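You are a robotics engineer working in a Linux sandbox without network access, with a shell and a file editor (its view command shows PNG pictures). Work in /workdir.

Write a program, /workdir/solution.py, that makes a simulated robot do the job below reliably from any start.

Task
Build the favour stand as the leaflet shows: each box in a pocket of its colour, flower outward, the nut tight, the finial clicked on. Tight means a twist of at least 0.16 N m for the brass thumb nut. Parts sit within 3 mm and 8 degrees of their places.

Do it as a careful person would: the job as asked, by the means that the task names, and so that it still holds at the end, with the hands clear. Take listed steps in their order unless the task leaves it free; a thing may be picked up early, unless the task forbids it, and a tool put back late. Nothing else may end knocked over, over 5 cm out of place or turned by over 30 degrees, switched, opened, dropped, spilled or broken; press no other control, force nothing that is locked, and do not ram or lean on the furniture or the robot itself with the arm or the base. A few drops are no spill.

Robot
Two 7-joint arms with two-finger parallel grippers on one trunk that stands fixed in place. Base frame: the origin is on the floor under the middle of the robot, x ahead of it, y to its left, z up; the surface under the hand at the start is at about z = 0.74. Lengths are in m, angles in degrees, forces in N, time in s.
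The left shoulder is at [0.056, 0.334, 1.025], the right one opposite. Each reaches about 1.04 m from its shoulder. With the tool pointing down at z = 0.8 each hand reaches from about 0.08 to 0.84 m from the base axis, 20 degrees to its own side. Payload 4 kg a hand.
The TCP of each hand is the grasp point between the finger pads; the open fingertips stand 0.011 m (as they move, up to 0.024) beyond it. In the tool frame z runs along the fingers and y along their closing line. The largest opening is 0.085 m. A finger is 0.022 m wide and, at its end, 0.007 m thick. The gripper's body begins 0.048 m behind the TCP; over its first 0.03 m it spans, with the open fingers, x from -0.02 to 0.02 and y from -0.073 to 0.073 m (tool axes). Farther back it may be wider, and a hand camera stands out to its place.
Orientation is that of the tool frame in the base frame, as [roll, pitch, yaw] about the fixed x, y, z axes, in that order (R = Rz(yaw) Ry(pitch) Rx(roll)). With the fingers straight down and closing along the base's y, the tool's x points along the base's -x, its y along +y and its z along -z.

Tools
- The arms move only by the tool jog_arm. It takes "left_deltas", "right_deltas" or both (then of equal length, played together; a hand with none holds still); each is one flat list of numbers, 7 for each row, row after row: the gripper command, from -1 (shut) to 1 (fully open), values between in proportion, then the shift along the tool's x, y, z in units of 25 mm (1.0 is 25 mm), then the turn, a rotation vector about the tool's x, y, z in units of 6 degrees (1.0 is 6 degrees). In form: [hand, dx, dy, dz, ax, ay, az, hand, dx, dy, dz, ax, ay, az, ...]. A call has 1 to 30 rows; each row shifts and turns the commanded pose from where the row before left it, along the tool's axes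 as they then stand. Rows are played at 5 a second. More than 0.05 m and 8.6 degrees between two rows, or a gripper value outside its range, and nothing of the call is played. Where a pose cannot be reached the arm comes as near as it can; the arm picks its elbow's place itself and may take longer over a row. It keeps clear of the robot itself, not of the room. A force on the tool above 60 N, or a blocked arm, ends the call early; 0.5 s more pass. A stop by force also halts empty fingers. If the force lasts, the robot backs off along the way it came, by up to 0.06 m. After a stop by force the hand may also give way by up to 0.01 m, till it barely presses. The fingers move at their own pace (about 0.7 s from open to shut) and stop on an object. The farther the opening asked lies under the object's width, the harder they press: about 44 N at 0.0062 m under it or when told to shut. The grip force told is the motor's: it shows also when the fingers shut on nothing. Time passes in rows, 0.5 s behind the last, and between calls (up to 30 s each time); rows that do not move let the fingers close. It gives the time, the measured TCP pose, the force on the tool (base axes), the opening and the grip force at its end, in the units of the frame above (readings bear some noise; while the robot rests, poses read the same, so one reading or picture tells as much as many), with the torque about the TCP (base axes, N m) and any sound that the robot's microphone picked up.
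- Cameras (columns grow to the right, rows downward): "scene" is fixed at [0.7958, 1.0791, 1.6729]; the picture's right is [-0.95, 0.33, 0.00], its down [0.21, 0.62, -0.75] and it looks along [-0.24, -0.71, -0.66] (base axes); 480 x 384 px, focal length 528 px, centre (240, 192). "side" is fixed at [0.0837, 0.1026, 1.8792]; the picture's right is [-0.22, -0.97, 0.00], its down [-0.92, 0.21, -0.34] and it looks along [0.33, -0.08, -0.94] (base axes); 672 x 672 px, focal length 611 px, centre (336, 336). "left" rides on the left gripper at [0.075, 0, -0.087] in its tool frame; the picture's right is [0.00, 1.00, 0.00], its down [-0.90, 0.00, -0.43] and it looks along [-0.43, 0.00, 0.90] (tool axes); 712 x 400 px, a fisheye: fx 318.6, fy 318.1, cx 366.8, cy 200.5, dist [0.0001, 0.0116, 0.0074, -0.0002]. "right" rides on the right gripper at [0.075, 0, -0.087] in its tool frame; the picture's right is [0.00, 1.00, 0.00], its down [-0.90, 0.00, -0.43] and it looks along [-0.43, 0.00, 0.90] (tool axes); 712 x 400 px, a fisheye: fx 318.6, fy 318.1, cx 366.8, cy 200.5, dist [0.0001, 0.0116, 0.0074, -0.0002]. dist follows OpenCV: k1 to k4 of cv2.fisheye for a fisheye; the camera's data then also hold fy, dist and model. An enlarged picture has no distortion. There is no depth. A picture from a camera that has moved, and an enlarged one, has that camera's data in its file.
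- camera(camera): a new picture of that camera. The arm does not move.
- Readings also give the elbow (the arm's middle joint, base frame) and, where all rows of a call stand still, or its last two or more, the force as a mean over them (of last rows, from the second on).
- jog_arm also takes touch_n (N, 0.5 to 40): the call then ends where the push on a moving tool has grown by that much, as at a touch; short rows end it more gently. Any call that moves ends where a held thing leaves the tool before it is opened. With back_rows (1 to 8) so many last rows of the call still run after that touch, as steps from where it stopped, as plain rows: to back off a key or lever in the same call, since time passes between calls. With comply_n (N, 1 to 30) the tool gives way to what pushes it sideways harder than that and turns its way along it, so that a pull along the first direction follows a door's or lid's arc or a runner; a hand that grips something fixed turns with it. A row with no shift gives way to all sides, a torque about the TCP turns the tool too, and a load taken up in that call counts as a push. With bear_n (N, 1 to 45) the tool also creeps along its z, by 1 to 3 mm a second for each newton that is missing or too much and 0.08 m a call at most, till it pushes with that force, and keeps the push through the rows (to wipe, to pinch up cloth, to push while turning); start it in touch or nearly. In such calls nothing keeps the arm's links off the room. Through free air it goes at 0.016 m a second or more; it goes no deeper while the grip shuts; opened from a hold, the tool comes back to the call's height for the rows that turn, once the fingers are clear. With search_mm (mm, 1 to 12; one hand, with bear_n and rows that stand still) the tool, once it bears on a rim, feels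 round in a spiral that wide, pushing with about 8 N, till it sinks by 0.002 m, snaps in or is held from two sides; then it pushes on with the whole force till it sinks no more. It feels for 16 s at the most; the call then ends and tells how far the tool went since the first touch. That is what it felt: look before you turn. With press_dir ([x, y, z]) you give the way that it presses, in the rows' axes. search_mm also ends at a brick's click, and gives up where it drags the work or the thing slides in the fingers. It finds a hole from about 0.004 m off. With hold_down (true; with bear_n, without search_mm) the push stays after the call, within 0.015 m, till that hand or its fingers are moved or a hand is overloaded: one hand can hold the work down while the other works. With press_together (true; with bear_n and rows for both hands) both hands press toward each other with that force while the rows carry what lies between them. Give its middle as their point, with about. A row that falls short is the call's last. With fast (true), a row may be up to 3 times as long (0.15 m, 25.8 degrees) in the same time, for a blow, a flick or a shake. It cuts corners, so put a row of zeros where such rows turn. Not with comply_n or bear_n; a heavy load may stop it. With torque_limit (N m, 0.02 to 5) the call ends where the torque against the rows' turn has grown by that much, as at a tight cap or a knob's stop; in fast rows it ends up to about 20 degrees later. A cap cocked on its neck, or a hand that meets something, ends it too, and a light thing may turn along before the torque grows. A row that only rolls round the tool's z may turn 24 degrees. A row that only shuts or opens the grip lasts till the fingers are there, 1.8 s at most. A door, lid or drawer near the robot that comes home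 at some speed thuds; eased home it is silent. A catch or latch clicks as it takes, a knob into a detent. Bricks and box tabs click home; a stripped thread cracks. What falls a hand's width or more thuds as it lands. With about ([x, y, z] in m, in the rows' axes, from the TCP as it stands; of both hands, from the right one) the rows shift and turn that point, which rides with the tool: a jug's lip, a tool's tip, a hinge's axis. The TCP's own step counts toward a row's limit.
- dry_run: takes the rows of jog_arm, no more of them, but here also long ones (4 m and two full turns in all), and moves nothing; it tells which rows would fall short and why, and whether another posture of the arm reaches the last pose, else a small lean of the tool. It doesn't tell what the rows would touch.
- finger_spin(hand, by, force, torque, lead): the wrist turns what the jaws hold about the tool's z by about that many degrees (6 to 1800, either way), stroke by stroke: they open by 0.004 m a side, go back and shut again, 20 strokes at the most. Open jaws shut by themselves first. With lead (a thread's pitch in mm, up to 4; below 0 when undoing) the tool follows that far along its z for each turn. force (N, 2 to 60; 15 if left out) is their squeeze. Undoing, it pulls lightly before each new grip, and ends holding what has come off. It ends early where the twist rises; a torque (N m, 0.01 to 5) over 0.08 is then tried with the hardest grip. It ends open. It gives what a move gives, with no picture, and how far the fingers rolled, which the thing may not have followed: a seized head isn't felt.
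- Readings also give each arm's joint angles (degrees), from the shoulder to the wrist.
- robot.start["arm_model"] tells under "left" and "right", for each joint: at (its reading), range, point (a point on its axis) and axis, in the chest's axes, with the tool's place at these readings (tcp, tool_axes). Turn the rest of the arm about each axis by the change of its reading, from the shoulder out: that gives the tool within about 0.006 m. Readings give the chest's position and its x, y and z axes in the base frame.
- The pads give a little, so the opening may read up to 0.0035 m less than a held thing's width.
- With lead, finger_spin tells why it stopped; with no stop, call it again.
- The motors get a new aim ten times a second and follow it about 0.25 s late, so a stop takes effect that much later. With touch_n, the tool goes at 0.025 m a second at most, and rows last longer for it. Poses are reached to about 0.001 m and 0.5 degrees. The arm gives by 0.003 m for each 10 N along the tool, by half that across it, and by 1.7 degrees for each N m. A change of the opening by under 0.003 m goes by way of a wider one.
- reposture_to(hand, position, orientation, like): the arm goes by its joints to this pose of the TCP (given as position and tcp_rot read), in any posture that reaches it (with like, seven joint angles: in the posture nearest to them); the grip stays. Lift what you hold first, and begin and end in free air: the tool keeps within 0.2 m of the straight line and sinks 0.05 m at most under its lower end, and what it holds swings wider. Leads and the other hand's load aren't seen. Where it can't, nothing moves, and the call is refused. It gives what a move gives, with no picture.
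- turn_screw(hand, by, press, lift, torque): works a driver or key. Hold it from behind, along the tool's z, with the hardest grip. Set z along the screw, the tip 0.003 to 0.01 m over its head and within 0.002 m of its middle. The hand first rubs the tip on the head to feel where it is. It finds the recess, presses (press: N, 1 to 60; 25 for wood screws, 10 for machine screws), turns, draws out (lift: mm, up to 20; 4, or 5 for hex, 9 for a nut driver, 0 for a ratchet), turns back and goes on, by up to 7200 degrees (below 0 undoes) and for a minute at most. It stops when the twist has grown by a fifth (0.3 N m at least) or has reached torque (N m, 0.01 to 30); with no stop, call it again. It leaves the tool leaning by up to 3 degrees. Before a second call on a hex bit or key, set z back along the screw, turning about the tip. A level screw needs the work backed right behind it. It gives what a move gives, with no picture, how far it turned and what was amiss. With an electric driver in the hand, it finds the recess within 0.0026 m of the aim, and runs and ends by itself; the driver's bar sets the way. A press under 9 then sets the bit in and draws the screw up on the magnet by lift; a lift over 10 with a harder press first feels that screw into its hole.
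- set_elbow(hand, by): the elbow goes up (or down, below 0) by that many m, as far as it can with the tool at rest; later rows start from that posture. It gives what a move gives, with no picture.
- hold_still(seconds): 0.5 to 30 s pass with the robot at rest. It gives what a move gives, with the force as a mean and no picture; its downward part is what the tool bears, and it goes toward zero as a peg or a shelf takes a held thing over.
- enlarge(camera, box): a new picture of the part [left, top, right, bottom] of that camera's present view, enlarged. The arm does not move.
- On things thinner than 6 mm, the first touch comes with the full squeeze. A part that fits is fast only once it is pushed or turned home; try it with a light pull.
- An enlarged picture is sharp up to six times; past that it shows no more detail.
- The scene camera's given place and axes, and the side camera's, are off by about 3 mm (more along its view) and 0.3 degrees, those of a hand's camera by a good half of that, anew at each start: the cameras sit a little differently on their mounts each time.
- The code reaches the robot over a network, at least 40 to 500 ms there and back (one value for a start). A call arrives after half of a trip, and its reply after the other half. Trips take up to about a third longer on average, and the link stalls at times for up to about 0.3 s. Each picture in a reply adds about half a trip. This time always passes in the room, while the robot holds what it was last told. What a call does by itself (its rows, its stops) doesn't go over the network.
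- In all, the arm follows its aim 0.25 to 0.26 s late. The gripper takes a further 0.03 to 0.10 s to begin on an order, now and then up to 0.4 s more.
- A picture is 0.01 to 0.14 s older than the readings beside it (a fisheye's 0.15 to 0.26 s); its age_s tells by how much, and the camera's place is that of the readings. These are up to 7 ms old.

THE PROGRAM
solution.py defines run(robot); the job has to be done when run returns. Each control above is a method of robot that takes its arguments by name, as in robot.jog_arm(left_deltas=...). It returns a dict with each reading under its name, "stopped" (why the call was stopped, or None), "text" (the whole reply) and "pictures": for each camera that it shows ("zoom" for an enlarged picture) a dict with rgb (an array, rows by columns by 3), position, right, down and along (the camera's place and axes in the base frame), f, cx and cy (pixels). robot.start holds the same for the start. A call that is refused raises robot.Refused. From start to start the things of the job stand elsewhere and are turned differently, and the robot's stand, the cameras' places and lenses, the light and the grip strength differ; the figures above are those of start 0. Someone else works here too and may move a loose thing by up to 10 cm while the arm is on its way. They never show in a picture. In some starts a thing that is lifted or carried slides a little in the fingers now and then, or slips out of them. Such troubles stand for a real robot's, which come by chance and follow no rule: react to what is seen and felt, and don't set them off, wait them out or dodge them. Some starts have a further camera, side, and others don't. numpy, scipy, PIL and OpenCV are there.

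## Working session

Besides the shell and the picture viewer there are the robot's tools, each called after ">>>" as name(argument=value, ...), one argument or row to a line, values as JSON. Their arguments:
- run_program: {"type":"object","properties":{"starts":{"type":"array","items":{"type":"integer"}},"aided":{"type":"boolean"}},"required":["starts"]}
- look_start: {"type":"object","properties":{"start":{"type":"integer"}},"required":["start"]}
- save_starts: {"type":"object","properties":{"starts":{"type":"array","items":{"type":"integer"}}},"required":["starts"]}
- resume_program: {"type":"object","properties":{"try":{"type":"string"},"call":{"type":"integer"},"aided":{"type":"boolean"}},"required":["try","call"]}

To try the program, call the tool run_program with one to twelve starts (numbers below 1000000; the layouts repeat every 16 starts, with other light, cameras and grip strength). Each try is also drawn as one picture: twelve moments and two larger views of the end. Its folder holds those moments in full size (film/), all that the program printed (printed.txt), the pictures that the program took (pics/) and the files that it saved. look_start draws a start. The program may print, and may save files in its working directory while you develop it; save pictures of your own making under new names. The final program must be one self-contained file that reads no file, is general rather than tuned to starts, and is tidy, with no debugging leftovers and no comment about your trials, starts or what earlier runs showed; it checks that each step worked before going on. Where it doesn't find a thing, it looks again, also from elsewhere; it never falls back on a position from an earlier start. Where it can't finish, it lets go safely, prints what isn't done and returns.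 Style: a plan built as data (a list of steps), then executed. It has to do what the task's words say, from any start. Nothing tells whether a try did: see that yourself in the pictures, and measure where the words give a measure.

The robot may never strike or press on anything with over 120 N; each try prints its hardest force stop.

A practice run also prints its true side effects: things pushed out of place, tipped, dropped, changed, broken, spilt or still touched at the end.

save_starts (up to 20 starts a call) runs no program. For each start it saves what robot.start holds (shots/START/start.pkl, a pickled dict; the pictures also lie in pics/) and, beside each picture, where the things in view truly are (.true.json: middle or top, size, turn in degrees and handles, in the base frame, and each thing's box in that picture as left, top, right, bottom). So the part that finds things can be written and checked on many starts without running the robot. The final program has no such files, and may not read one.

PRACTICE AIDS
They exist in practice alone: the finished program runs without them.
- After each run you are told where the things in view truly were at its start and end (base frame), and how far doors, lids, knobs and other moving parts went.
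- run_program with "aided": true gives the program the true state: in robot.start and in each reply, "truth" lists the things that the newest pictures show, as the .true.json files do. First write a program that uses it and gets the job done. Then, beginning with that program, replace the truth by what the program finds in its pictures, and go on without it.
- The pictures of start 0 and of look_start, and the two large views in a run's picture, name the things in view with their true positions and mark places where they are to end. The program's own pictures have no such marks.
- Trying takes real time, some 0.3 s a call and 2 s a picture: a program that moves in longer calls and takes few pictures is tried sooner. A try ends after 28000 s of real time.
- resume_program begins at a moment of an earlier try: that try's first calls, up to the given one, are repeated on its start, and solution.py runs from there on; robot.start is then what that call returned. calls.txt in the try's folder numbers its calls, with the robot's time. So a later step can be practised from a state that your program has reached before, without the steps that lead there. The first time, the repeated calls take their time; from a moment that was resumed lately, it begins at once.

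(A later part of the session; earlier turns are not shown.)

```bash
cd /workdir; cat src/40_arm.py src/50_planning.py
```

```text
# ---------------------------------------------------------------------------- the arms

UPPER_ARM, FOREARM, HAND = 0.4207, 0.3144, 0.3095
LIMB_RADIUS = 0.052
JOINT_SIGNS = {"left": np.array([-1, 1, 1, 1, 1, 1, 1]), "right": np.array([1, 1, -1, 1, -1, 1, -1])}
SWIVELS = np.arange(-45, 46, 15)  # of the elbow, about the line from the shoulder to the wrist


def ball_joint(rotations):
    """Both sets of z, y, z angles that give the rotations."""
    first = np.degrees(np.column_stack([np.arctan2(rotations[:, 1, 2], rotations[:, 0, 2]),
                                        np.arccos(rotations[:, 2, 2].clip(-1, 1)),
                                        np.arctan2(rotations[:, 2, 1], -rotations[:, 2, 0])]))
    return first, first * [1, -1, 1] + [180, 0, 180]


class Link:
    """The robot, with its latest readings."""

    def __init__(self, robot):
        self.robot, self.readings = robot, dict(robot.start)

    def call(self, control, **arguments):
        reply = getattr(self.robot, control)(**arguments)
        self.readings.update(reply)
        return reply


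class Arm:
    def __init__(self, link, name):
        self.link, self.name, self.side = link, name, 1 if name == "left" else -1
        start, model = link.readings, link.readings["arm_model"][name]
        chest = frame(start["chest position"], np.transpose(start["chest axes"]))
        self.zero, self.limits = np.array(model["at"]), np.array(model["range"])
        self.pivots, self.axes = apply(chest, model["point"]), unit(model["axis"] @ chest[:3, :3].T)
        self.tool = chest @ frame(model["tcp"], np.transpose(model["tool_axes"]))
        self.shoulder = np.append(self.pivots[0, :2], self.pivots[1, 2])
        self.opening = min(self.read("gripper_width"), OPEN)
        self.load, self.hold = None, None  # the thing in the hand, and its pose in the tool's frame
        self.parked = False
        self.camera = Camera()
        self.first_view = self.view(start["pictures"][name])
        self.lens = inv(self.pose) @ self.first_view.given

    # -- state

    def read(self, name):
        return self.link.readings[f"{self.name}_{name}"]

    @property
    def pose(self):
        rotation = Rotation.from_euler("xyz", self.read("tcp_rot"), degrees=True)
        return frame(self.read("position"), rotation.as_matrix())

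    @property
    def joints(self):
        return np.array(self.read("joint angles"))

    @property
    def width(self):
        return round(min(self.read("gripper_width"), OPEN), 3)

    @property
    def gripping(self):
        return self.read("gripper_force") > 2.5

    @property
    def skin(self):
        """Points on the hand and its load, in the tool's frame."""
        load = [apply(self.hold, self.load.kind.skin)] if self.load else []
        return np.vstack([hand_skin(self.width)] + load)

    @property
    def solids(self):
        """The room that it takes up."""
        pose = self.pose
        bends = [self.shoulder, self.read("elbow"), apply(pose, (0, 0, -HAND)), apply(pose, (0, 0, -0.1))]
        ball = LIMB_RADIUS * unit(np.array([c for c in itertools.product((-1, 0, 1), repeat=3) if any(c)]))
        limbs = [Solid(np.vstack([a + ball, b + ball])) for a, b in zip(bends, bends[1:])]
        return limbs + [Solid(apply(pose, self.skin))]

    # -- kinematics

    def forward(self, joints):
        """The tool's poses and the elbow's places for rows of joint angles."""
        chain = [np.eye(4)]
        for pivot, axis, change in zip(self.pivots, self.axes, (np.array(joints) - self.zero).T):
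            step = np.tile(np.eye(4), (len(change), 1, 1))
            step[:, :3, :3] = Rotation.from_rotvec(np.outer(change, axis), degrees=True).as_matrix()
            step[:, :3, 3] = pivot - step[:, :3, :3] @ pivot
            chain.append(chain[-1] @ step)
        return chain[-1] @ self.tool, (chain[3] @ [*self.pivots[3], 1])[:, :3]

    def postures(self, pose):
        """Joint angles that about reach a pose, with their elbows and how awkward they are."""
        span = apply(pose, (0, 0, -HAND)) - self.shoulder
        length, along = norm(span), unit(span)
        if not 0.26 < length < 0.726:
            return None
        up = unit([0, 0, 1] - along[2] * along)
        ahead = (UPPER_ARM ** 2 + length ** 2 - FOREARM ** 2) / (2 * length)
        swivels = np.radians(SWIVELS)[:, None]
        out = np.cos(swivels) * up + np.sin(swivels) * np.cross(up, along) * self.side
        elbows = ahead * along + np.sqrt(UPPER_ARM ** 2 - ahead ** 2) * out
        upper, lower = unit(elbows), unit(span - elbows)
        hinge = unit(np.cross(upper, lower))
        upper_axes, lower_axes = (np.stack([np.cross(hinge, limb), hinge, limb], axis=2)
                                  for limb in (upper, lower))
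        bend = np.full((len(SWIVELS), 1), angle(upper[0], lower[0]))
        wrists = ball_joint(lower_axes.transpose(0, 2, 1) @ pose[:3, :3] * [-1, -1, 1])
        joints = np.vstack([np.hstack([shoulder, bend, wrist])
                            for shoulder in ball_joint(upper_axes) for wrist in wrists])
        joints = ((joints + 180) % 360 - 180) * JOINT_SIGNS[self.name]
        slack = np.minimum(joints - self.limits[:, 0], self.limits[:, 1] - joints)
        cost = (np.tile(SWIVELS, 4) / 20) ** 2 + 6 * ramp(length, 0.68, 0.726) ** 2
        cost += 8 * (ramp(-slack, -18, -4) ** 2).sum(1) + 10 * ramp(-abs(joints[:, 5]), -30, -10) ** 2
        cost += 3 * ramp(abs(joints[:, [2, 4]]), 80, 140).sum(1)
        cost[(slack.min(1) < 4) | (abs(joints[:, 5]) < 10)] = np.inf
        return joints, np.tile(elbows, (4, 1)) + self.shoulder, cost

    def exact(self, joints, pose):
        """The joint angles next to the given ones that reach the pose exactly."""
        for _ in range(4):
            poses = self.forward(joints + np.vstack([np.zeros(7), np.eye(7) * 0.1]))[0]
            errors = np.array([[*(pose[:3, 3] - near[:3, 3]) * 200, *rotation_between(near, pose)]
                               for near in poses])
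            slope = (errors[0] - errors[1:]) / 0.1
            joints = joints + slope @ np.linalg.solve(slope.T @ slope + 1e-3 * np.eye(6), errors[0])
        return joints.clip(self.limits[:, 0] + 1, self.limits[:, 1] - 1)

    def limbs(self, poses, elbows):
        """The middles of balls of LIMB_RADIUS that fill the arm."""
        wrists, palms = (np.broadcast_to(poses[..., :3, 3] - back * poses[..., :3, 2], elbows.shape)
                         for back in (HAND, 0.13))
        return np.concatenate([np.linspace(0.6 * self.shoulder + 0.4 * elbows, elbows, 6, axis=1),
                               np.linspace(elbows, wrists, 7, axis=1),
                               np.linspace(wrists, palms, 5, axis=1)], axis=1)

    # -- motion

    def act(self, control, **arguments):
        """Runs a control, and notices if the load has gone."""
        self.parked = False
        reply = self.link.call(control, **arguments)
        if self.load:
            self.load.pose = self.pose @ self.hold
            if not self.gripping:
                name, self.load = self.load.kind.name, None
                raise Surprise(f"the {name} has left the fingers")
        return reply

    def jog(self, rows, **guard):
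        """Plays rows of a shift and a turn in the tool's axes; gives the last reply."""
        command = float(np.clip(2 * self.opening / OPEN - 1, -1, 1))
        rows = np.array(rows) / [0.025, 0.025, 0.025, 6, 6, 6]
        for first in range(0, len(rows), 30):
            deltas = [float(value) for row in rows[first:first + 30] for value in (command, *row)]
            reply = self.act("jog_arm", **{f"{self.name}_deltas": deltas}, **guard)
            if reply["stopped"]:
                break
        return reply

    def glide(self, pose, slow=0.0, **guard):
        """Moves in a straight line, over the last part of it slowly; gives the last reply."""
        start = self.pose
        move, spin = pose[:3, 3] - start[:3, 3], rotation_between(start, pose)
        length = max(norm(move), 1e-6)
        slow = min(slow, length)
        quick = int(np.ceil(max((length - slow) / 0.02, norm(spin) / 5 * (slow < length))))
        shares = np.append(np.linspace(0, 1 - slow / length, quick + 1),
                           np.linspace(1 - slow / length, 1, int(np.ceil(slow / 0.002)) + 1)[1:])
        rows = []
        for done, more in zip(shares, np.diff(shares)):
            axes = start[:3, :3] @ Rotation.from_rotvec(spin * done, degrees=True).as_matrix()
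            rows.append([*(move @ axes) * more, *spin * more])
        return self.jog(rows + [np.zeros(6)], **guard)

    def grip(self, opening):
        self.opening = opening
        self.jog(np.zeros((1, 6)))

    def swing(self, joints, pose=None):
        """Goes straight in joint space, in parts that the robot is sure to accept."""
        path = np.linspace(self.joints, joints, 9)
        poses = self.forward(path)[0]
        places = poses[:, :3, 3]
        bulge = norm(places - np.linspace(places[0], places[-1], 9), axis=1).max()
        if bulge > 0.12 or places[:, 2].min() < places[[0, -1], 2].min() - 0.03:
            self.swing(path[4])
            self.swing(joints, pose)
            return
        pose = poses[-1] if pose is None else pose
        orientation = Rotation.from_matrix(pose[:3, :3]).as_euler("xyz", degrees=True)
        try:
            stopped = self.act("reposture_to", hand=self.name, position=pose[:3, 3].tolist(),
                               orientation=orientation.tolist(), like=joints.tolist())["stopped"]
        except self.link.robot.Refused:
            stopped = any(self.glide(on)["stopped"] for on in (*poses[1:-1], pose))
        if stopped or norm(self.pose[:3, 3] - pose[:3, 3]) > 0.01:
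            raise Surprise(f"the {self.name} arm was stopped on its way")

    # -- pictures

    def view(self, picture):
        return View(picture, self.camera, [solid.at(self.pose) for solid in fingers(self.width)])

    def look(self, centre=None, radius=None):
        """A new picture: the whole view, or enlarged round a point."""
        if centre is None:
            return self.view(self.link.call("camera", camera=self.name)["pictures"][self.name])
        wide = self.first_view
        seen_at_first = apply(wide.pose @ inv(self.pose @ self.lens), centre)
        half = min(radius / wide.pixel_size(seen_at_first), wide.size[1] / 2 - 1)
        middle = wide.project(seen_at_first).clip(half, wide.size - half)
        box = np.append(middle - half, middle + half).clip(0, np.tile(wide.size, 2)).tolist()
        return self.view(self.link.call("enlarge", camera=self.name, box=box)["pictures"]["zoom"])


# ---------------------------------------------------------------------------- planning

BACK_OFF = shift(z=-0.06)  # along the tool, before a grasp and after letting go
Reach = namedtuple("Reach", "cost pose joints")


def gaps(points, solids, within=0.04):
    """For sets of points (sets, points, 3): how far each set keeps from each solid, up to a limit."""
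    middles = (points.min(1) + points.max(1)) / 2
    radii = norm(points - middles[:, None], axis=2).max(1)
    found = np.full((len(points), len(solids)), within)
    for index, solid in enumerate(solids):
        near = solid.distance(middles) < radii + within
        if near.any():
            found[near, index] = solid.distance(points[near]).min(1).clip(max=within)
    return found


def placed(poses, points):
    return points @ poses[:, :3, :3].transpose(0, 2, 1) + poses[:, None, :3, 3]


def crowding(room, least, ample):
    """The cost of having only so much room to each solid."""
    return np.where(room.min(1) < least, np.inf, 10 * (ramp(-room, -ample, -least) ** 2).sum(1))


def reach(arm, poses, opening, solids, near=None):
    """The best posture in which to arrive at the first pose and glide through the others."""
    options = [arm.postures(pose) for pose in poses]
    if not all(options):
        return None
    joints, elbows, costs = map(np.array, zip(*options))
    cost = np.where(abs(joints - joints[0]).max(axis=(0, 2)) < 50, costs.max(0), np.inf)
    if cost.min() == np.inf:
        return None
    cost += crowding(gaps(placed(np.array(poses), hand_skin(opening)), solids), 0.0015, 0.012).max()
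    if cost.min() == np.inf:
        return None
    limbs = np.hstack([arm.limbs(pose, own[:len(SWIVELS)]) for pose, own in zip(poses, elbows)])
    cost += np.tile(crowding(gaps(limbs, solids, 0.12) - LIMB_RADIUS, 0.012, 0.06), 4)
    cost += abs(joints[0] - (arm.joints if near is None else near)).max(1) / 60
    best = cost.argmin()
    return Reach(cost[best], poses[0], joints[0, best]) if cost[best] < np.inf else None


def cheapest(options):
    return min(filter(None, options), key=lambda option: option.cost, default=None)


def detours(arm, goal):
    """Postures above the way from the present one to the goal."""
    anchors = np.linspace(arm.joints, goal, 3)
    for anchor, pose in zip(anchors, arm.forward(anchors)[0]):
        homeward = unit((arm.shoulder - pose[:3, 3]) * [1, 1, 0])
        for rise, pull in itertools.product((0.05, 0.12, 0.2), (0, 0.07, 0.18)):
            above = frame(homeward * pull + [0, 0, rise]) @ pose
            options = arm.postures(above)
            if options and options[2].min() < np.inf:
                joints, _, cost = options
                yield joints[np.argmin(cost + abs(joints - anchor).max(1) / 10)]


def route(arm, goal, solids):
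    """Postures through which the arm gets to the goal with room to spare; the goal comes last."""
    skin, stops = arm.skin, [arm.joints, goal, *detours(arm, goal)]

    def room_along(path):
        poses, elbows = arm.forward(path)
        hand = gaps(placed(poses, skin), solids).min(1)
        limbs = gaps(arm.limbs(poses, elbows), solids, 0.1).min(1) - LIMB_RADIUS
        return poses[:, :3, 3], np.minimum(hand, limbs)

    ends, room_at_ends = room_along(stops[:2])

    @lru_cache(maxsize=None)
    def is_free(a, b, margin):
        sweep = abs(stops[a] - stops[b]) @ [1, 1, 0.7, 0.7, 0.4, 0.4, 0.15]
        places, room = room_along(np.linspace(stops[a], stops[b], int(sweep / 2) + 3))
        eased = room_at_ends - 0.4 * abs(room_at_ends) + 0.15 * norm(places[:, None] - ends, axis=2)
        return np.all(room >= np.minimum(margin, eased.min(1)))

    def seconds(way):
        return sum(1 + abs(stops[a] - stops[b]).max() / 20 for a, b in zip(way, way[1:]))

    ways = sorted(((0, *between, 1) for count in range(3)
                   for between in itertools.permutations(range(2, len(stops)), count)), key=seconds)
    for margin, way in itertools.product((0.025, 0.01), ways):
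        legs = list(zip(way, way[1:]))
        if all(is_free(a, b, margin) for a, b in [legs[0], legs[-1], *legs[1:-1]]):
            return [stops[index] for index in way[1:]]
    raise Surprise(f"the {arm.name} arm has no free way")


# A pick turns the thing's frame by a symmetry, then grasps it with the fingers opened so far.
Pick = namedtuple("Pick", "cost arm thing symmetry grasp opening reach")
Place = namedtuple("Place", "cost target reach")


def plan_pick(arm, thing, grasp, solids):
    kind, options = thing.kind, []
    for flip, yaw in itertools.product(kind.flips, kind.turns):
        tool = thing.pose @ flip @ yaw @ grasp.pose
        if tool[2, 2] > -0.3:
            continue
        for spare, cost in ((0.016, 0), (0.008, 5)):
            opening = round(grasp.width + spare, 3)
            way = reach(arm, [tool @ BACK_OFF, tool, shift(z=0.06) @ tool], opening, solids)
            if way:
                options.append(Pick(way.cost + cost + grasp.cost, arm, thing, flip @ yaw, grasp, opening, way))
                if way.cost < 5:
                    break
    return cheapest(options)


def plan_place(arm, hold, width, targets, rise, solids):
    """The best of the targets on which to set down, from rise above it, a part held like this."""
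    options = []
    for target in targets:
        tool = target @ inv(hold)
        if tool[2, 2] < -0.3:
            poses = [shift(z=rise) @ tool, tool, shift(z=rise / 2) @ tool, tool @ BACK_OFF]
            way = reach(arm, poses, round(width + 0.01, 3), solids)
            options.append(way and Place(way.cost, target, way))
    return cheapest(options)
```

```bash
cd /workdir; sed -n 1,330p src/60_job.py
```

```text
# ---------------------------------------------------------------------------- the job

# Where the parts of a kind go: their poses on the parent part; how far above them they first meet
# what they fit into; from how far above they are brought down; and what is done before letting go.
Seating = namedtuple("Seating", "kind parent seats mouth rise finish", defaults=[None])

# Survey poses of the left hand: offset from the board's middle, height, and forward tilt.
SURVEY = [((0.1, 0.4), 1.05, 20), ((0.04, 0.13), 1.07, 50), ((-0.03, 0.14), 1.05, 15)]
TIGHT = 0.22  # N m, with a margin over what the task asks for


def looking_down(arm, x, y, z, tilt):
    return shift(x, y, z) @ turn("z", 180) @ DOWN @ turn("y", tilt)


def furniture(board):
    """The table and what stands round it, placed by the board."""
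    far, high = 2.0, (0.5, 2.0)
    around = [block((-far, far), (-far, far), (0.5, TABLE_TOP)),
              block(*np.outer(BOARD_HALF + 0.004, (-1, 1)), (0.7, BOARD_TOP)),
              block((-far, far), (-far, -0.68), high),
              block((0.59, far), (-far, far), high),
              block((-0.1, far), (0.7, far), (0.5, 0.95)),
              block((0.32, far), (0.34, far), (1.05, 2.0)),
              block((0.32, far), (-far, -0.34), (1.05, 2.0))]
    return [solid.at(frame(board)) for solid in around]


def leaflet_solid(pose):
    """The room that the leaflet and its prop take up."""
    height = 0.27
    side = [(-0.01, 0), (0.2, 0), (LEAFLET_LEAN * height - 0.01, height), (0.2, height)]
    return Solid([(x, y, TABLE_TOP + z) for x, z in side for y in (-0.235, 0.235)]).at(pose)


def misfit(thing, seat):
    """How far a thing is from a seat, in metres and in degrees."""
    kind, poses = thing.kind, [thing.pose @ flip for flip in thing.kind.flips]
    if kind.is_round:
        tilt = min(angle(pose[:3, 2], seat[:3, 2]) for pose in poses)
    else:
        tilt = min(norm(rotation_between(thing.pose @ yaw, seat)) for yaw in kind.turns)
    return norm(thing.middle - apply(seat, kind.middle)), tilt


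def is_seated(thing, seat):
    distance, tilt = misfit(thing, seat)
    return distance < 0.0025 and tilt < 7


class Job:
    def __init__(self, robot):
        self.link = Link(robot)
        self.arms = [Arm(self.link, "left"), Arm(self.link, "right")]
        self.trunk = [block((-0.1, 0.17), (-0.48, 0.48), (0.5, 0.747)),
                      block((0.02, 0.1), (-0.04, 0.04), (0.7, 2.0))]
        self.trunk += [lathe((0.05, 0.7), (0.05, 1.06), count=8).at(frame(arm.shoulder * [1, 1, 0]))
                       for arm in self.arms]
        # Till the room has been seen, the hands stay high and near.
        self.room = [block((-2, 2), (-2, 2), (0.5, 0.94)), block((0.7, 2), (-2, 2), (0.5, 2)),
                     block((-2, 2), (-2, -0.58), (0.5, 2))]
        self.board, self.things = None, []
        self.up_to_date, self.twist = False, 0.0

    # -- what is where

    def built(self, kind=None):
        return [thing for thing in self.things if thing.built and kind in (None, thing.kind)]

    def loose(self, kind=None):
        return [thing for thing in self.things if not thing.built and kind in (None, thing.kind)]

    def others(self, *things):
        return [thing for thing in self.things if thing not in things]

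    def obstacles(self, arm, *ignored):
        """All that an arm has to keep clear of, with the other arm parked."""
        things = [solid for thing in self.others(arm.load, *ignored) for solid in thing.solids]
        return self.room + self.trunk + things + self.parking_room[self.other(arm).name]

    def other(self, arm):
        return self.arms[arm is self.arms[0]]

    def free_seats(self, seating):
        seats = [self.built(seating.parent)[0].pose @ seat for seat in seating.seats]
        return [seat for seat in seats
                if all(misfit(thing, seat)[0] > 0.02 for thing in self.built(seating.kind))]

    # -- getting about

    def travel(self, arm, way, solids=None):
        if solids is None:
            self.park(self.other(arm))
            solids = self.obstacles(arm)
        goal = arm.exact(way.joints, way.pose)
        for stop in route(arm, goal, solids)[:-1]:
            arm.swing(stop)
        arm.swing(goal, way.pose)

    def visit(self, arm, pose):
        """Takes a hand to a pose, if it can get there."""
        way = reach(arm, [pose], arm.width, self.obstacles(arm))
        if way:
            self.travel(arm, way)
        return way

    def park(self, arm):
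        if not arm.parked:
            solids = self.room + self.trunk + self.other(arm).solids
            solids += [solid for thing in self.others(arm.load) for solid in thing.solids]
            pose = looking_down(arm, 0.36, 0.36 * arm.side, 1.07, 25)
            self.travel(arm, reach(arm, [pose], arm.width, self.room), solids)
            arm.parked, self.parking_room[arm.name] = True, arm.solids

    # -- looking

    def snapshot(self, arm, *zoom):
        view = arm.look(*zoom)
        view.screen += arm.load.solids if arm.load else []
        return view

    def first_look(self):
        """Parks the hands, and learns the cameras' white and where the table stands."""
        views, self.parking_room = [], {}
        for arm in sorted(self.arms, key=lambda arm: -abs(arm.pose[1, 3])):
            self.park(arm)
            own = [arm.first_view, arm.look()]
            balance_white(own)
            views += own
        self.board = find_board(views)
        self.room = furniture(self.board) + [block((self.board[0] + 0.26, 2), (-2, 2), (0.5, 1.02))]
        return views

    def sweep(self, offset):
        """Wide views of the whole table from both hands."""
        views = []
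        for arm in sorted(self.arms, key=lambda arm: arm.parked):
            for (x, y), z, tilt in SURVEY:
                x, y = self.board[:2] + offset + [x, y * arm.side]
                if self.visit(arm, looking_down(arm, x, y, z, tilt)):
                    if not arm.load and arm.opening < OPEN:
                        arm.grip(OPEN)
                    views.append(self.snapshot(arm))
            self.park(arm)
            views.append(self.snapshot(arm))
        return views

    def circle_stand(self, arm, rolls):
        """Close views of the stand, with the camera on different sides of it."""
        centre, views = self.built(BASE)[0].pose[:3, 3], []
        x, y = (centre - arm.shoulder)[:2]
        lean = turn("z", np.degrees(np.arctan2(y, x))) @ turn("y", -np.clip(100 * np.hypot(x, y) - 50, 0, 25))
        for roll in rolls:
            pose = frame(centre + [0, 0, 0.035]) @ lean @ turn("z", roll) @ DOWN @ shift(z=-0.235)
            if self.visit(arm, pose):
                views.append(self.snapshot(arm, centre + [0, 0, 0.02], 0.14))
        return views

    def find_stand(self, views):
        """Finds the base, and moves along with it what has been built on it."""
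        stand = self.built()
        if stand:
            result = fit(stand, views, [], stand[0].pose, (0.003, 0.003, 0.0002), (0.02, 0.02, 2))
            if result.support > 0.7:
                return self.move_stand(result.motion)
        base = find_plate(BASE, views, [], [BOARD_TOP])
        if base and stand:
            pose = min((base.pose @ yaw for yaw in BASE.turns),
                       key=lambda pose: norm(rotation_between(pose, stand[0].pose)))
            self.move_stand(pose @ inv(stand[0].pose))
            self.move_stand(fit(stand, views, [], pose, (0.005, 0.005, 0.0002), (0.02, 0.02, 3)).motion)
        elif base:
            base.built, self.things = True, [base]
            close = [view for arm in self.arms[::-1] for view in self.circle_stand(arm, (260, 180, 100))]
            calibrate(base, views + close, [])
        return base

    def move_stand(self, motion):
        for thing in self.built():
            thing.pose = motion @ thing.pose
        return True

    def survey(self):
        """Finds everything anew, looking from other places while something is missing."""
        if self.up_to_date:
            return
        first = self.board is None
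        views = self.first_look() if first else []
        held = [arm.load for arm in self.arms if arm.load]
        for offset in ((0, 0), (0.05, 0.07), (-0.06, -0.07)):
            views += self.sweep(offset)
            if first:
                for arm in self.arms:
                    balance_white([view for view in views if view.camera is arm.camera])
                self.board = find_board(views)
                self.room = furniture(self.board) + [leaflet_solid(find_leaflet(views, self.board))]
            if not self.find_stand(views):
                continue
            first = False
            stand = [thing for thing in self.built() if not self.is_gone(thing, views)]
            area = block((-0.21, 0.5), (-0.69, 0.69), (0, 2)).at(frame(self.board))
            self.things = stand + held + find_parts(views, stand + held, area)
            self.up_to_date = True
            if len(self.things) == sum(KIT.values()):
                return
        if not self.up_to_date:
            raise Unfinished("the base was not found")

    def is_gone(self, thing, views):
        if isinstance(thing.kind, Plate):
            return False
        share = colour_share(thing, views, self.others(thing))
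        return share is not None and share < 0.2

    def follow_stand(self, view, parent=BASE):
        """Checks on the stand in a close view, and follows it if it has shifted a little."""
        stand = self.built()
        if parent is TIER:
            stand = self.built(TIER) + self.built(PINK)
        result = fit(stand, [view], self.others(*stand), stand[0].pose,
                     (0.002, 0.002, 0.0002), (0.02, 0.02, 2), COARSE[1:])
        if result.count >= 24:
            if result.support < 0.5:
                raise Surprise("the stand is not where it was")
            for thing in self.built():
                turns_along = parent is BASE or thing in stand
                moved = result.motion if turns_along else frame(
                    apply(result.motion, stand[0].middle) - stand[0].middle)
                thing.pose = moved @ thing.pose

    def check_neighbours(self, thing, view):
        for other in self.loose():
            if other is not thing and norm(other.middle - thing.middle) < 0.2 and self.is_gone(other, [view]):
                raise Surprise(f"a {other.kind.name} is not where it was")

    def check_load(self, arm, view):
        """Measures how the part sits in the fingers."""
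        tool, kind, best = arm.pose, arm.load.kind, None
        pads = tool @ shift(z=0.012)
        slides = [shift(x, 0, z) @ turn("y", pitch) for x, z, pitch in
                  sorted(itertools.product((0, -0.007, 0.007), (0, -0.007, 0.007), (0, -15, 15)),
                         key=np.count_nonzero)]
        for slide in slides:
            guess = Thing(kind, pads @ slide @ inv(pads) @ arm.load.pose)
            result = fit([guess], [view], [], pads, (0.002, 0.0005, 0.002), (1, 5, 1), COARSE[1:])
            if best is None or result.support > best[0] + 0.03:
                best = result.support, result.motion @ guess.pose
            if best[0] > 0.8:
                break
        if best[0] > 0.5:
            arm.load.pose = best[1]
            if isinstance(kind, Box):
                face_flower(arm.load, [view], [])
            arm.hold = inv(tool) @ arm.load.pose
        return best[0] > 0.5

    # -- choosing

    def picks(self, thing, solids=None):
        found = []
        for arm in self.arms:
            obstacles = self.obstacles(arm, thing)
            found += filter(None, (plan_pick(arm, thing, grasp, obstacles) for grasp in thing.kind.grasps))
        return found

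    def endings(self, seating, seat, *ignored):
        """For each arm and grasp that can bring a part to the seat, what that costs."""
        kind, costs = seating.kind, {}
        for arm in self.arms:
            obstacles = self.obstacles(arm, *ignored)
            for grasp in kind.grasps:
                place = plan_place(arm, inv(grasp.pose), grasp.width,
                                   [seat @ yaw for yaw in kind.turns], seating.rise, obstacles)
                if place:
                    costs[arm, id(grasp)] = place.cost + 2 * arm.parked
        return costs

    def free_spots(self, thing):
        """Places on the board with room round them, the handiest first."""
        half = BOARD_HALF - (0.086 if thing.kind is TIER else 0.045)
        spots = grid(np.linspace(-half[0], half[0], 7), np.linspace(-half[1], half[1], 21), BOARD_TOP)
        spots = spots.reshape(-1, 3) + self.board
        solids = [solid for other in self.others(thing) for solid in other.solids]
        room = gaps(spots[:, None] + [0, 0, 0.008], solids, 0.2).min(1) - thing.kind.radius
        cost = norm(spots[:, :2] - [0.42, 0], axis=1) + 4 * (0.06 - room).clip(min=0)
        return [spots[index] for index in np.argsort(cost) if room[index] > 0.02]

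    def plan_relay(self, thing, picks, wanted):
        """A pick, and a place on the board from which one of the wanted grasps can take over.

        Failing that, a place where the thing at least lies in a better way.
        """
        kind, fallback = thing.kind, None
        obstacles = {arm: self.obstacles(arm, thing) for arm in self.arms}
        takers = [(arm, grasp) for arm in self.arms for grasp in kind.grasps if (arm, id(grasp)) in wanted]
        takers.sort(key=lambda taker: taker[1].cost + wanted[taker[0], id(taker[1])])
        for rest, spot in itertools.product(kind.rests, self.free_spots(thing)[:12]):
            lying = shift(z=-apply(rest, kind.skin)[:, 2].min()) @ rest
            lying = frame(-apply(lying, kind.middle) * [1, 1, 0]) @ lying
            options = []
            for yaw, pick in itertools.product(yaws(30), sorted(picks, key=lambda pick: pick.cost)[:6]):
                place = plan_place(pick.arm, inv(pick.grasp.pose), pick.grasp.width,
                                   [frame(spot) @ yaw @ lying], 0.06, obstacles[pick.arm])
                if place:
                    options.append((pick.cost + place.cost, pick, place.target))
            for _, pick, target in sorted(options, key=lambda option: option[0]):
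                fallback = fallback or (pick, target)
                if not takers or any(plan_pick(arm, Thing(kind, target), grasp, obstacles[arm])
                                     for arm, grasp in takers[:4]):
                    return pick, target
            if fallback and rest is not kind.rests[0]:
                break
        return fallback

    def choose(self, seating):
        """The next pick for a seating, with either its seat or a place on the board."""
        things = self.loose(seating.kind)
        if not things:
            raise Unfinished(f"no {seating.kind.name} was found")
        picks = {thing: self.picks(thing) for thing in things}
        astray = [thing for thing in things if norm(thing.middle[:2] - self.built(BASE)[0].middle[:2]) < 0.15]
        direct, wanted = [], {}
        for seat in self.free_seats(seating):
            endings = self.endings(seating, seat, *astray)
            wanted.update(endings)
            options = [(pick.cost + endings[pick.arm, id(pick.grasp)], pick, seat)
                       for thing in astray or things for pick in picks[thing]
                       if (pick.arm, id(pick.grasp)) in endings]
            if options:
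                direct.append(min(options, key=lambda option: option[0]))
```

```bash
cd /workdir; sed -n 331,640p src/60_job.py; cat dev/data.py dev/zm.py
```

```text
        if direct:  # the hardest seat first, while there is still a choice of parts
            _, pick, seat = max(direct, key=lambda option: option[0])
            return pick, seat, True
        for thing in sorted(things, key=lambda thing: min([pick.cost for pick in picks[thing]] + [np.inf])):
            relay = picks[thing] and wanted and self.plan_relay(thing, picks[thing], wanted)
            if relay:
                return (*relay, False)
        # Something is in the way: move the nearest loose thing aside.
        focus = things[0].middle if wanted else self.free_seats(seating)[0][:3, 3]
        for thing in sorted(self.loose(), key=lambda thing: norm(thing.middle - focus)):
            if (thing is not things[0] or not wanted) and norm(thing.middle - focus) < 0.15:
                relay = self.plan_relay(thing, self.picks(thing), {})
                if relay:
                    return (*relay, False)
        raise Surprise(f"no way was found to bring the {seating.kind.name} to its place")

    # -- handling

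    def pick_up(self, pick):
        """Takes up a part; gives False if a close look calls for another plan."""
        arm, thing, kind = pick.arm, pick.thing, pick.thing.kind
        self.travel(arm, pick.reach)
        arm.grip(pick.opening)
        wide = arm.look()
        self.check_neighbours(thing, wide)
        views = [wide] if isinstance(kind, (Box, Plate)) else [arm.look(thing.middle, kind.radius + 0.015)]
        others = self.others(thing)
        seen, agreed = refit(Thing(kind, thing.pose @ pick.symmetry), views, others,
                             (0.004, 0.004, 0.001), (3, 3, 8))
        if agreed < 0.6:
            raise Surprise(f"the {kind.name} is not where it was")
        seen = settle(seen, agreed, views, others)[0]
        same = not isinstance(kind, Box) or face_flower(seen, views, others)
        thing.pose, tool = seen.pose, seen.pose @ pick.grasp.pose
        if not same or not reach(arm, [tool @ BACK_OFF, tool], pick.opening, self.obstacles(arm, thing)):
            return False
        arm.glide(tool @ shift(z=-0.04))
        if arm.glide(tool, touch_n=5)["stopped"]:
            arm.glide(arm.pose @ BACK_OFF)
            raise Surprise(f"the fingers met something beside the {kind.name}")
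        arm.grip(pick.grasp.width - kind.squeeze)
        if not arm.gripping or abs(arm.width - pick.grasp.width) > 0.004:
            arm.grip(pick.opening)
            arm.glide(arm.pose @ BACK_OFF)
            raise Surprise(f"the fingers did not close on the {kind.name} as expected")
        # The pads have centred the part between them.
        error = inv(tool) @ arm.pose
        arm.load, arm.hold = thing, shift(-error[0, 3], 0, -error[2, 3]) @ inv(pick.grasp.pose)
        base = self.built(BASE)[0].pose
        on_rod = norm((thing.middle - base[:3, 3])[:2]) < 0.015
        rise = max(0.06, on_rod * (base[2, 3] + STUD_TOP + 0.02 - thing.pose[2, 3]))
        arm.glide(shift(z=rise) @ arm.pose)
        return True

    def let_go(self, arm):
        arm.load = None
        arm.grip(arm.width + 0.011)
        arm.glide(arm.pose @ BACK_OFF)

    def set_aside(self, arm, target=None):
        """Sets the load down on the board."""
        thing = arm.load
        place = target is not None and plan_place(arm, arm.hold, arm.width, [target], 0.06, self.obstacles(arm))
        if not place:
            grasp = Grasp(inv(arm.hold), arm.width, 0)
            relay = self.plan_relay(thing, [Pick(0, arm, thing, None, grasp, None, None)], {})
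            if not relay:
                raise Unfinished(f"there is no place to put the {thing.kind.name} down")
            place = plan_place(arm, arm.hold, arm.width, [relay[1]], 0.06, self.obstacles(arm))
        self.travel(arm, place.reach)
        self.check_load(arm, arm.look())
        level = place.target if norm(rotation_between(thing.pose, place.target)) < 25 else (
            shift(z=-0.06) @ thing.pose)
        arm.glide(shift(z=-0.006) @ level @ inv(arm.hold), slow=0.014, touch_n=3)
        self.let_go(arm)

    def align(self, arm, pose, within):
        """Brings the load to a pose, correcting till the readings show it there."""
        for _ in range(4):
            if arm.glide(pose @ inv(arm.hold), touch_n=5)["stopped"]:
                return False
            if norm((arm.load.pose - pose)[:2, 3]) < within:
                break
        return True

    def seat_load(self, arm, seating, seat):
        """Brings the load to a seat and lowers it home; gives False if it would not go."""
        kind, thing, parent = seating.kind, arm.load, self.built(seating.parent)[0]
        place = plan_place(arm, arm.hold, arm.width, [seat @ yaw for yaw in kind.turns],
                           seating.rise, self.obstacles(arm))
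        if not place:
            return False
        on_parent = inv(parent.pose) @ place.target
        self.travel(arm, place.reach)
        for attempt in range(3):
            view = arm.look()
            self.follow_stand(view, seating.parent)
            if not isinstance(kind, Box):
                view = arm.look(thing.middle, kind.radius + 0.012)
            if not self.check_load(arm, view):
                return False
            target = parent.pose @ on_parent
            if not plan_place(arm, arm.hold, arm.width, [target], seating.rise, self.obstacles(arm)):
                return False
            if norm(rotation_between(thing.pose, target)) > 30:
                return False
            arm.glide(frame(target[:3, 3] * [1, 1, 0] + thing.pose[:3, 3] * [0, 0, 1], target[:3, :3])
                      @ inv(arm.hold))
            if self.align(arm, shift(z=seating.mouth + 0.005) @ target, 0.0004):
                if self.lower(arm, seating, target):
                    return True
            arm.glide(shift(z=seating.rise + target[2, 3] - thing.pose[2, 3]) @ arm.pose)
        return False

    def lower(self, arm, seating, target):
        """Lowers the load, feeling for the way in if it stops short of its seat."""
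        def height():
            return arm.load.pose[2, 3] - target[2, 3]

        def down_to(level, slow):
            return arm.glide(shift(z=level) @ target @ inv(arm.hold), slow=slow, touch_n=4)["stopped"]

        if seating.mouth > 0.015 and down_to(seating.mouth - 0.006, 0.012):
            arm.jog(np.zeros((4, 6)), bear_n=6, search_mm=3, press_dir=(-arm.pose[2, :3]).tolist())
            if height() > seating.mouth - 0.003:
                return False
        reply = down_to(-0.004, 0.012) if not seating.finish else None
        if seating.finish:
            return seating.finish(self, arm, target)
        return height() < (0.0025 if isinstance(seating.kind, Box) else seating.mouth - 0.02)

    def start_thread(self, arm, target):
        """Lets the nut down to the thread and gives it its first half turn."""
        arm.glide(shift(z=-0.004) @ target @ inv(arm.hold), slow=0.02, touch_n=4)
        if arm.load.pose[2, 3] > target[2, 3] + 0.005:
            return False
        arm.jog(np.zeros((4, 6)), bear_n=4)
        rows = int(np.clip((arm.joints[6] + 165) / 12, 1, 15))
        arm.jog([[0, 0, 0, 0, 0, 12]] * rows, bear_n=4, torque_limit=0.1)
        return True

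    def click_on(self, arm, target):
        """Presses the finial down till it is heard to click."""
        reply = arm.glide(shift(z=-0.003) @ target @ inv(arm.hold), slow=0.02, touch_n=4)
        if not reply.get("heard"):
            reply = arm.jog(np.zeros((6, 6)), bear_n=12, search_mm=3, press_dir=(-arm.pose[2, :3]).tolist())
        return bool(reply.get("heard"))

    def confirm(self, arm, thing, seating, seat):
        """Looks whether a part that has been let go sits in its seat."""
        kind = thing.kind
        view = arm.look() if isinstance(kind, (Box, Plate)) else arm.look(thing.middle, kind.radius + 0.015)
        guess = Thing(kind, shift(*(seat - thing.pose)[:3, 3]) @ thing.pose)
        seen, agreed = refit(guess, [view], self.others(thing), (0.002, 0.002, 0.001), (3, 3, 4), COARSE[1:])
        if agreed < 0.5 or not is_seated(seen, seat):
            raise Surprise(f"the {kind.name} does not sit in its place")
        thing.pose, thing.built = seen.pose, True

    # -- the steps

    def put(self, seating):
        """Fills all seats of a seating."""
        for _ in range(6 * len(seating.seats)):
            for seat, thing in itertools.product(self.free_seats(seating), self.loose(seating.kind)):
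                held = any(arm.load is thing for arm in self.arms)
                thing.built |= is_seated(thing, seat) and not held and seating.kind is not FINIAL
            if not self.free_seats(seating):
                return
            arm = next((arm for arm in self.arms if arm.load), None)
            if arm:
                self.set_aside(arm)
                continue
            pick, target, is_seat = self.choose(seating)
            if not self.pick_up(pick):
                continue
            if not is_seat:
                self.set_aside(pick.arm, target)
            elif self.seat_load(pick.arm, seating, target):
                self.let_go(pick.arm)
                seat = min(self.free_seats(seating), key=lambda seat: misfit(pick.thing, seat)[0])
                self.confirm(pick.arm, pick.thing, seating, seat)
        raise Unfinished(f"the {seating.kind.name} would not go into its place")

    def tighten(self):
        """Spins the nut down with the fingers, then measures its twist."""
        if self.twist >= 0.2:
            return
        nut, base, grasp = self.built(NUT)[0], self.built(BASE)[0], NUT.grasps[0]
        seat = base.pose @ shift(z=0.155)
        places = [(plan_place(arm, inv(grasp.pose), 0.04, [nut.pose @ shift() for _ in (0,)] and
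                              [frame(np.append(seat[:2, 3], nut.pose[2, 3])) @ yaw for yaw in NUT.turns],
                              0.04, self.obstacles(arm, nut)), arm) for arm in self.arms]
        place, arm = min(((place, arm) for place, arm in places if place),
                         key=lambda pair: pair[0].cost + 5 * pair[1].parked)
        self.travel(arm, place.reach)
        arm.grip(0.045)
        self.follow_stand(arm.look())
        seat = base.pose @ shift(z=0.155)
        arm.glide(frame(seat[:3, 3] + [0, 0, 0.003], place.target[:3, :3]) @ grasp.pose, touch_n=5)
        for _ in range(6):
            reply = arm.act("finger_spin", hand=arm.name, by=1800, lead=1, torque=TIGHT)
            if reply["stopped"]:
                break
        arm.grip(0)
        for _ in range(12):
            arm.jog([[0, 0, 0, 0, 0, 0.6], np.zeros(6)])
            self.twist = np.mean([arm.act("hold_still", seconds=0.5)[f"{arm.name}_ft_torque"][2]
                                  for _ in range(2)])
            if self.twist > TIGHT:
                break
        arm.grip(0.045)
        arm.glide(arm.pose @ BACK_OFF)
        view = arm.look(seat[:3, 3], 0.035)
        seen, agreed = refit(Thing(NUT, seat), [view], self.others(nut), (0.0005, 0.0005, 0.004), (1, 1, 1))
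        nut.pose = seen.pose
        if agreed < 0.5 or not is_seated(nut, seat) or self.twist < 0.2:
            self.twist = 0.0
            raise Surprise("the nut is not down and tight")
        print(f"The nut holds a twist of {self.twist:.2f} N m.")

    def inspect(self):
        """Looks over the finished stand, and takes the hands clear."""
        arm = min(self.arms, key=lambda arm: norm(arm.shoulder - self.built(BASE)[0].middle))
        views = self.circle_stand(arm, (300, 180, 60))
        self.find_stand(views)
        for seating in SEATINGS:
            if isinstance(seating.kind, Box):
                seats = [self.built(seating.parent)[0].pose @ seat for seat in seating.seats]
                for box in self.built(seating.kind):
                    seen, agreed = refit(box, views, self.others(box), [0.002] * 3, [4] * 3)
                    face_flower(seen, views, self.others(box))
                    box.built = agreed > 0.5 and any(is_seated(seen, seat) for seat in seats)
        if self.loose():
            raise Surprise("a box does not sit in its pocket")
        self.park(arm)

    def recover(self):
        """Takes empty hands up and away from the work after a surprise."""
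        self.up_to_date = False
        self.things = [thing for thing in self.things if thing.pose[2, 3] < 2]
        for arm in self.arms:
            if not arm.parked and arm.pose[2, 3] < 0.97:
                arm.glide(shift(z=0.04) @ arm.pose)

    def give_up(self):
        """Puts down what is held and takes the hands clear, as far as that can be done."""
        for arm in self.arms:
            try:
                if arm.load:
                    self.set_aside(arm)
                self.park(arm)
            except (Surprise, Unfinished) as trouble:
                print(f"While clearing up: {trouble}.")


def in_pockets(kind, plate):
    return Seating(kind, plate, [pose for colour, pose in plate.pockets if colour == kind.colour],
                   mouth=0.006, rise=0.065)


def on_rod(kind, height, meets, finish=None):
    return Seating(kind, BASE, [shift(z=height)], meets - height, STUD_TOP + 0.02 - height, finish)


SEATINGS = [in_pockets(BLUE, BASE), in_pockets(MINT, BASE), in_pockets(PINK, TIER)]
Step = namedtuple("Step", "words action arguments", defaults=[()])
PLAN = [
    Step("find the base and the parts", Job.survey),
    Step("four blue boxes in the blue pockets", Job.put, [SEATINGS[0]]),
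    Step("four mint boxes in the mint pockets", Job.put, [SEATINGS[1]]),
    Step("the long pillar on the rod", Job.put, [on_rod(PILLAR, 0.014, SHOULDER)]),
    Step("the upper tier on the rod", Job.put, [on_rod(TIER, 0.089, SHOULDER)]),
    Step("the short collar on the rod", Job.put, [on_rod(COLLAR, 0.115, SHOULDER)]),
    Step("the nut on the stud", Job.put, [on_rod(NUT, 0.161, STUD_TOP, Job.start_thread)]),
    Step("the nut tight", Job.tighten),
    Step("four pink boxes in the pink pockets", Job.put, [SEATINGS[2]]),
    Step("the finial clicked on", Job.put, [on_rod(FINIAL, 0.172, STUD_TOP, Job.click_on)]),
    Step("a last look, and the hands clear", Job.inspect),
]
SETBACKS = 12


def run(robot):
    """Works through the plan. After a surprise it starts over; steps that are done pass at once."""
    job, done = Job(robot), 0
    for setback in range(SETBACKS):
        try:
            if setback:
                job.recover()
            for index, step in enumerate(PLAN):
                step.action(job, *step.arguments)
                done = max(done, index + 1)
            print("The favour stand is built.")
            return
        except Surprise as surprise:
            print(f"Looking again: {surprise}.")
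        except Unfinished as trouble:
            print(f"Cannot go on: {trouble}.")
            break
    job.give_up()
    print("Not done: " + "; ".join(step.words for step in PLAN[done:]) + ".")
import sys,pickle,glob,time,json; sys.path.insert(0,'/workdir/dev')
from vz import *
for f in sorted(glob.glob('/workdir/src/[1-6]*.py')): exec(compile(open(f).read(),f,'exec'))
def load(d,cams=None):
    cams=cams or {'left':Camera(),'right':Camera()}; V=[]; T={}
    for f in sorted(glob.glob(f'/workdir/runs/{d}/z*.pkl')):
        z=pickle.load(open(f,'rb')); h=z['hand']
        if h not in cams: continue
        P=frame(z['tcp'],z['R']); w=round(z['read'][h+'_gripper_width'],3)
        v=View(z,cams[h],[s.at(P) for s in fingers(w)]); v.tag=z['tag']; v.hand=h; V.append(v)
        for t in z.get('truth') or []: T[(t['name'],tuple(t['centre']))]=t
    return V,list(T.values()),cams
def kind_of(name):
    return next(k for k in KIT if all(w in name for w in k.name.split()))
def draw(v,things,im=None,col=(0,255,0),scale=1):
    im=cv2.resize(v.picture['rgb'],None,fx=scale,fy=scale,interpolation=cv2.INTER_CUBIC) if im is None else im
    for t in things:
        for e in t.kind.edges(apply(inv(t.pose),v.eye)):
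            for p in (v.project(apply(t.pose,e.points))+0.5)*scale-0.5 if len(e.points) else []:
                if abs(p).max()<9999: cv2.circle(im,tuple((p*16).astype(int)),14,col,-1,cv2.LINE_AA,4)
        if isinstance(t.kind,Box):
            p=(v.project(apply(t.pose@Box.flower,[0,0,0.002]))+0.5)*scale
            if abs(p).max()<9999: cv2.circle(im,tuple(p.astype(int)),2,(255,0,0),-1)
    return im
def compare(things,T,quiet=False):
    out=[]; used=set()
    for t in T:
        k=kind_of(t['name']); c=np.array(t['centre'])
        m=min([x for x in things if x.kind is k],key=lambda x:norm(x.middle-c),default=None)
        if m is None or norm(m.middle-c)>0.02: out.append(f'MISS {k.name} {c}'); continue
        used.add(id(m)); tilt=angle(m.pose[:3,2],[0,0,1]); e=(m.middle-c)*1e3; s=''
        if not isinstance(k,(Box,Plate)): tilt=min(tilt,180-tilt)
        if isinstance(k,Box): dy=(np.degrees(np.arctan2(m.pose[1,1],m.pose[0,1]))-t['yaw']+180)%360-180
        elif isinstance(k,Plate): dy=(np.degrees(np.arctan2(m.pose[1,0],m.pose[0,0]))-t['yaw']+45)%90-45
        else: dy=0
        lim=6 if t['tilt'] else 2.5
        if norm(e)>lim or abs(dy)>(8 if t['tilt'] else 4) or abs(tilt-t['tilt'])>4: out.append(f"{k.name}{c[:2]} e{e.round(1)} dyaw{dy:.0f} tilt{tilt:.0f}/{t['tilt']}")
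    for x in things:
        if id(x) not in used: out.append(f"{x.kind.name} {x.middle.round(4)} t{angle(x.pose[:3,2],[0,0,1]):.0f}")
    return out
import pickle,sys,glob,numpy as np,cv2
from PIL import Image
def mont(ims,cols,size=None):
    if size: ims=[cv2.resize(i,(size,int(size*i.shape[0]/i.shape[1])),interpolation=cv2.INTER_AREA) for i in ims]
    H=max(i.shape[0] for i in ims);W=max(i.shape[1] for i in ims)
    ims=[np.pad(i,((0,H-i.shape[0]),(0,W-i.shape[1]),(0,0))) for i in ims]
    while len(ims)%cols: ims.append(np.zeros_like(ims[0]))
    return np.vstack([np.hstack(ims[i:i+cols]) for i in range(0,len(ims),cols)])
if __name__=='__main__':
    d=sys.argv[1]; cols=int(sys.argv[2]); size=int(sys.argv[3]); ims=[]
    for k in sys.argv[4:]:
        z=pickle.load(open(f'{d}/z{int(k):03d}.pkl','rb')); im=z['rgb'].copy()
        cv2.putText(im,f"{k} {z.get('tag','')}",(5,25),0,0.8,(255,0,0),2); ims.append(im)
    Image.fromarray(mont(ims,cols,size)).save('tmp/m.png')
```

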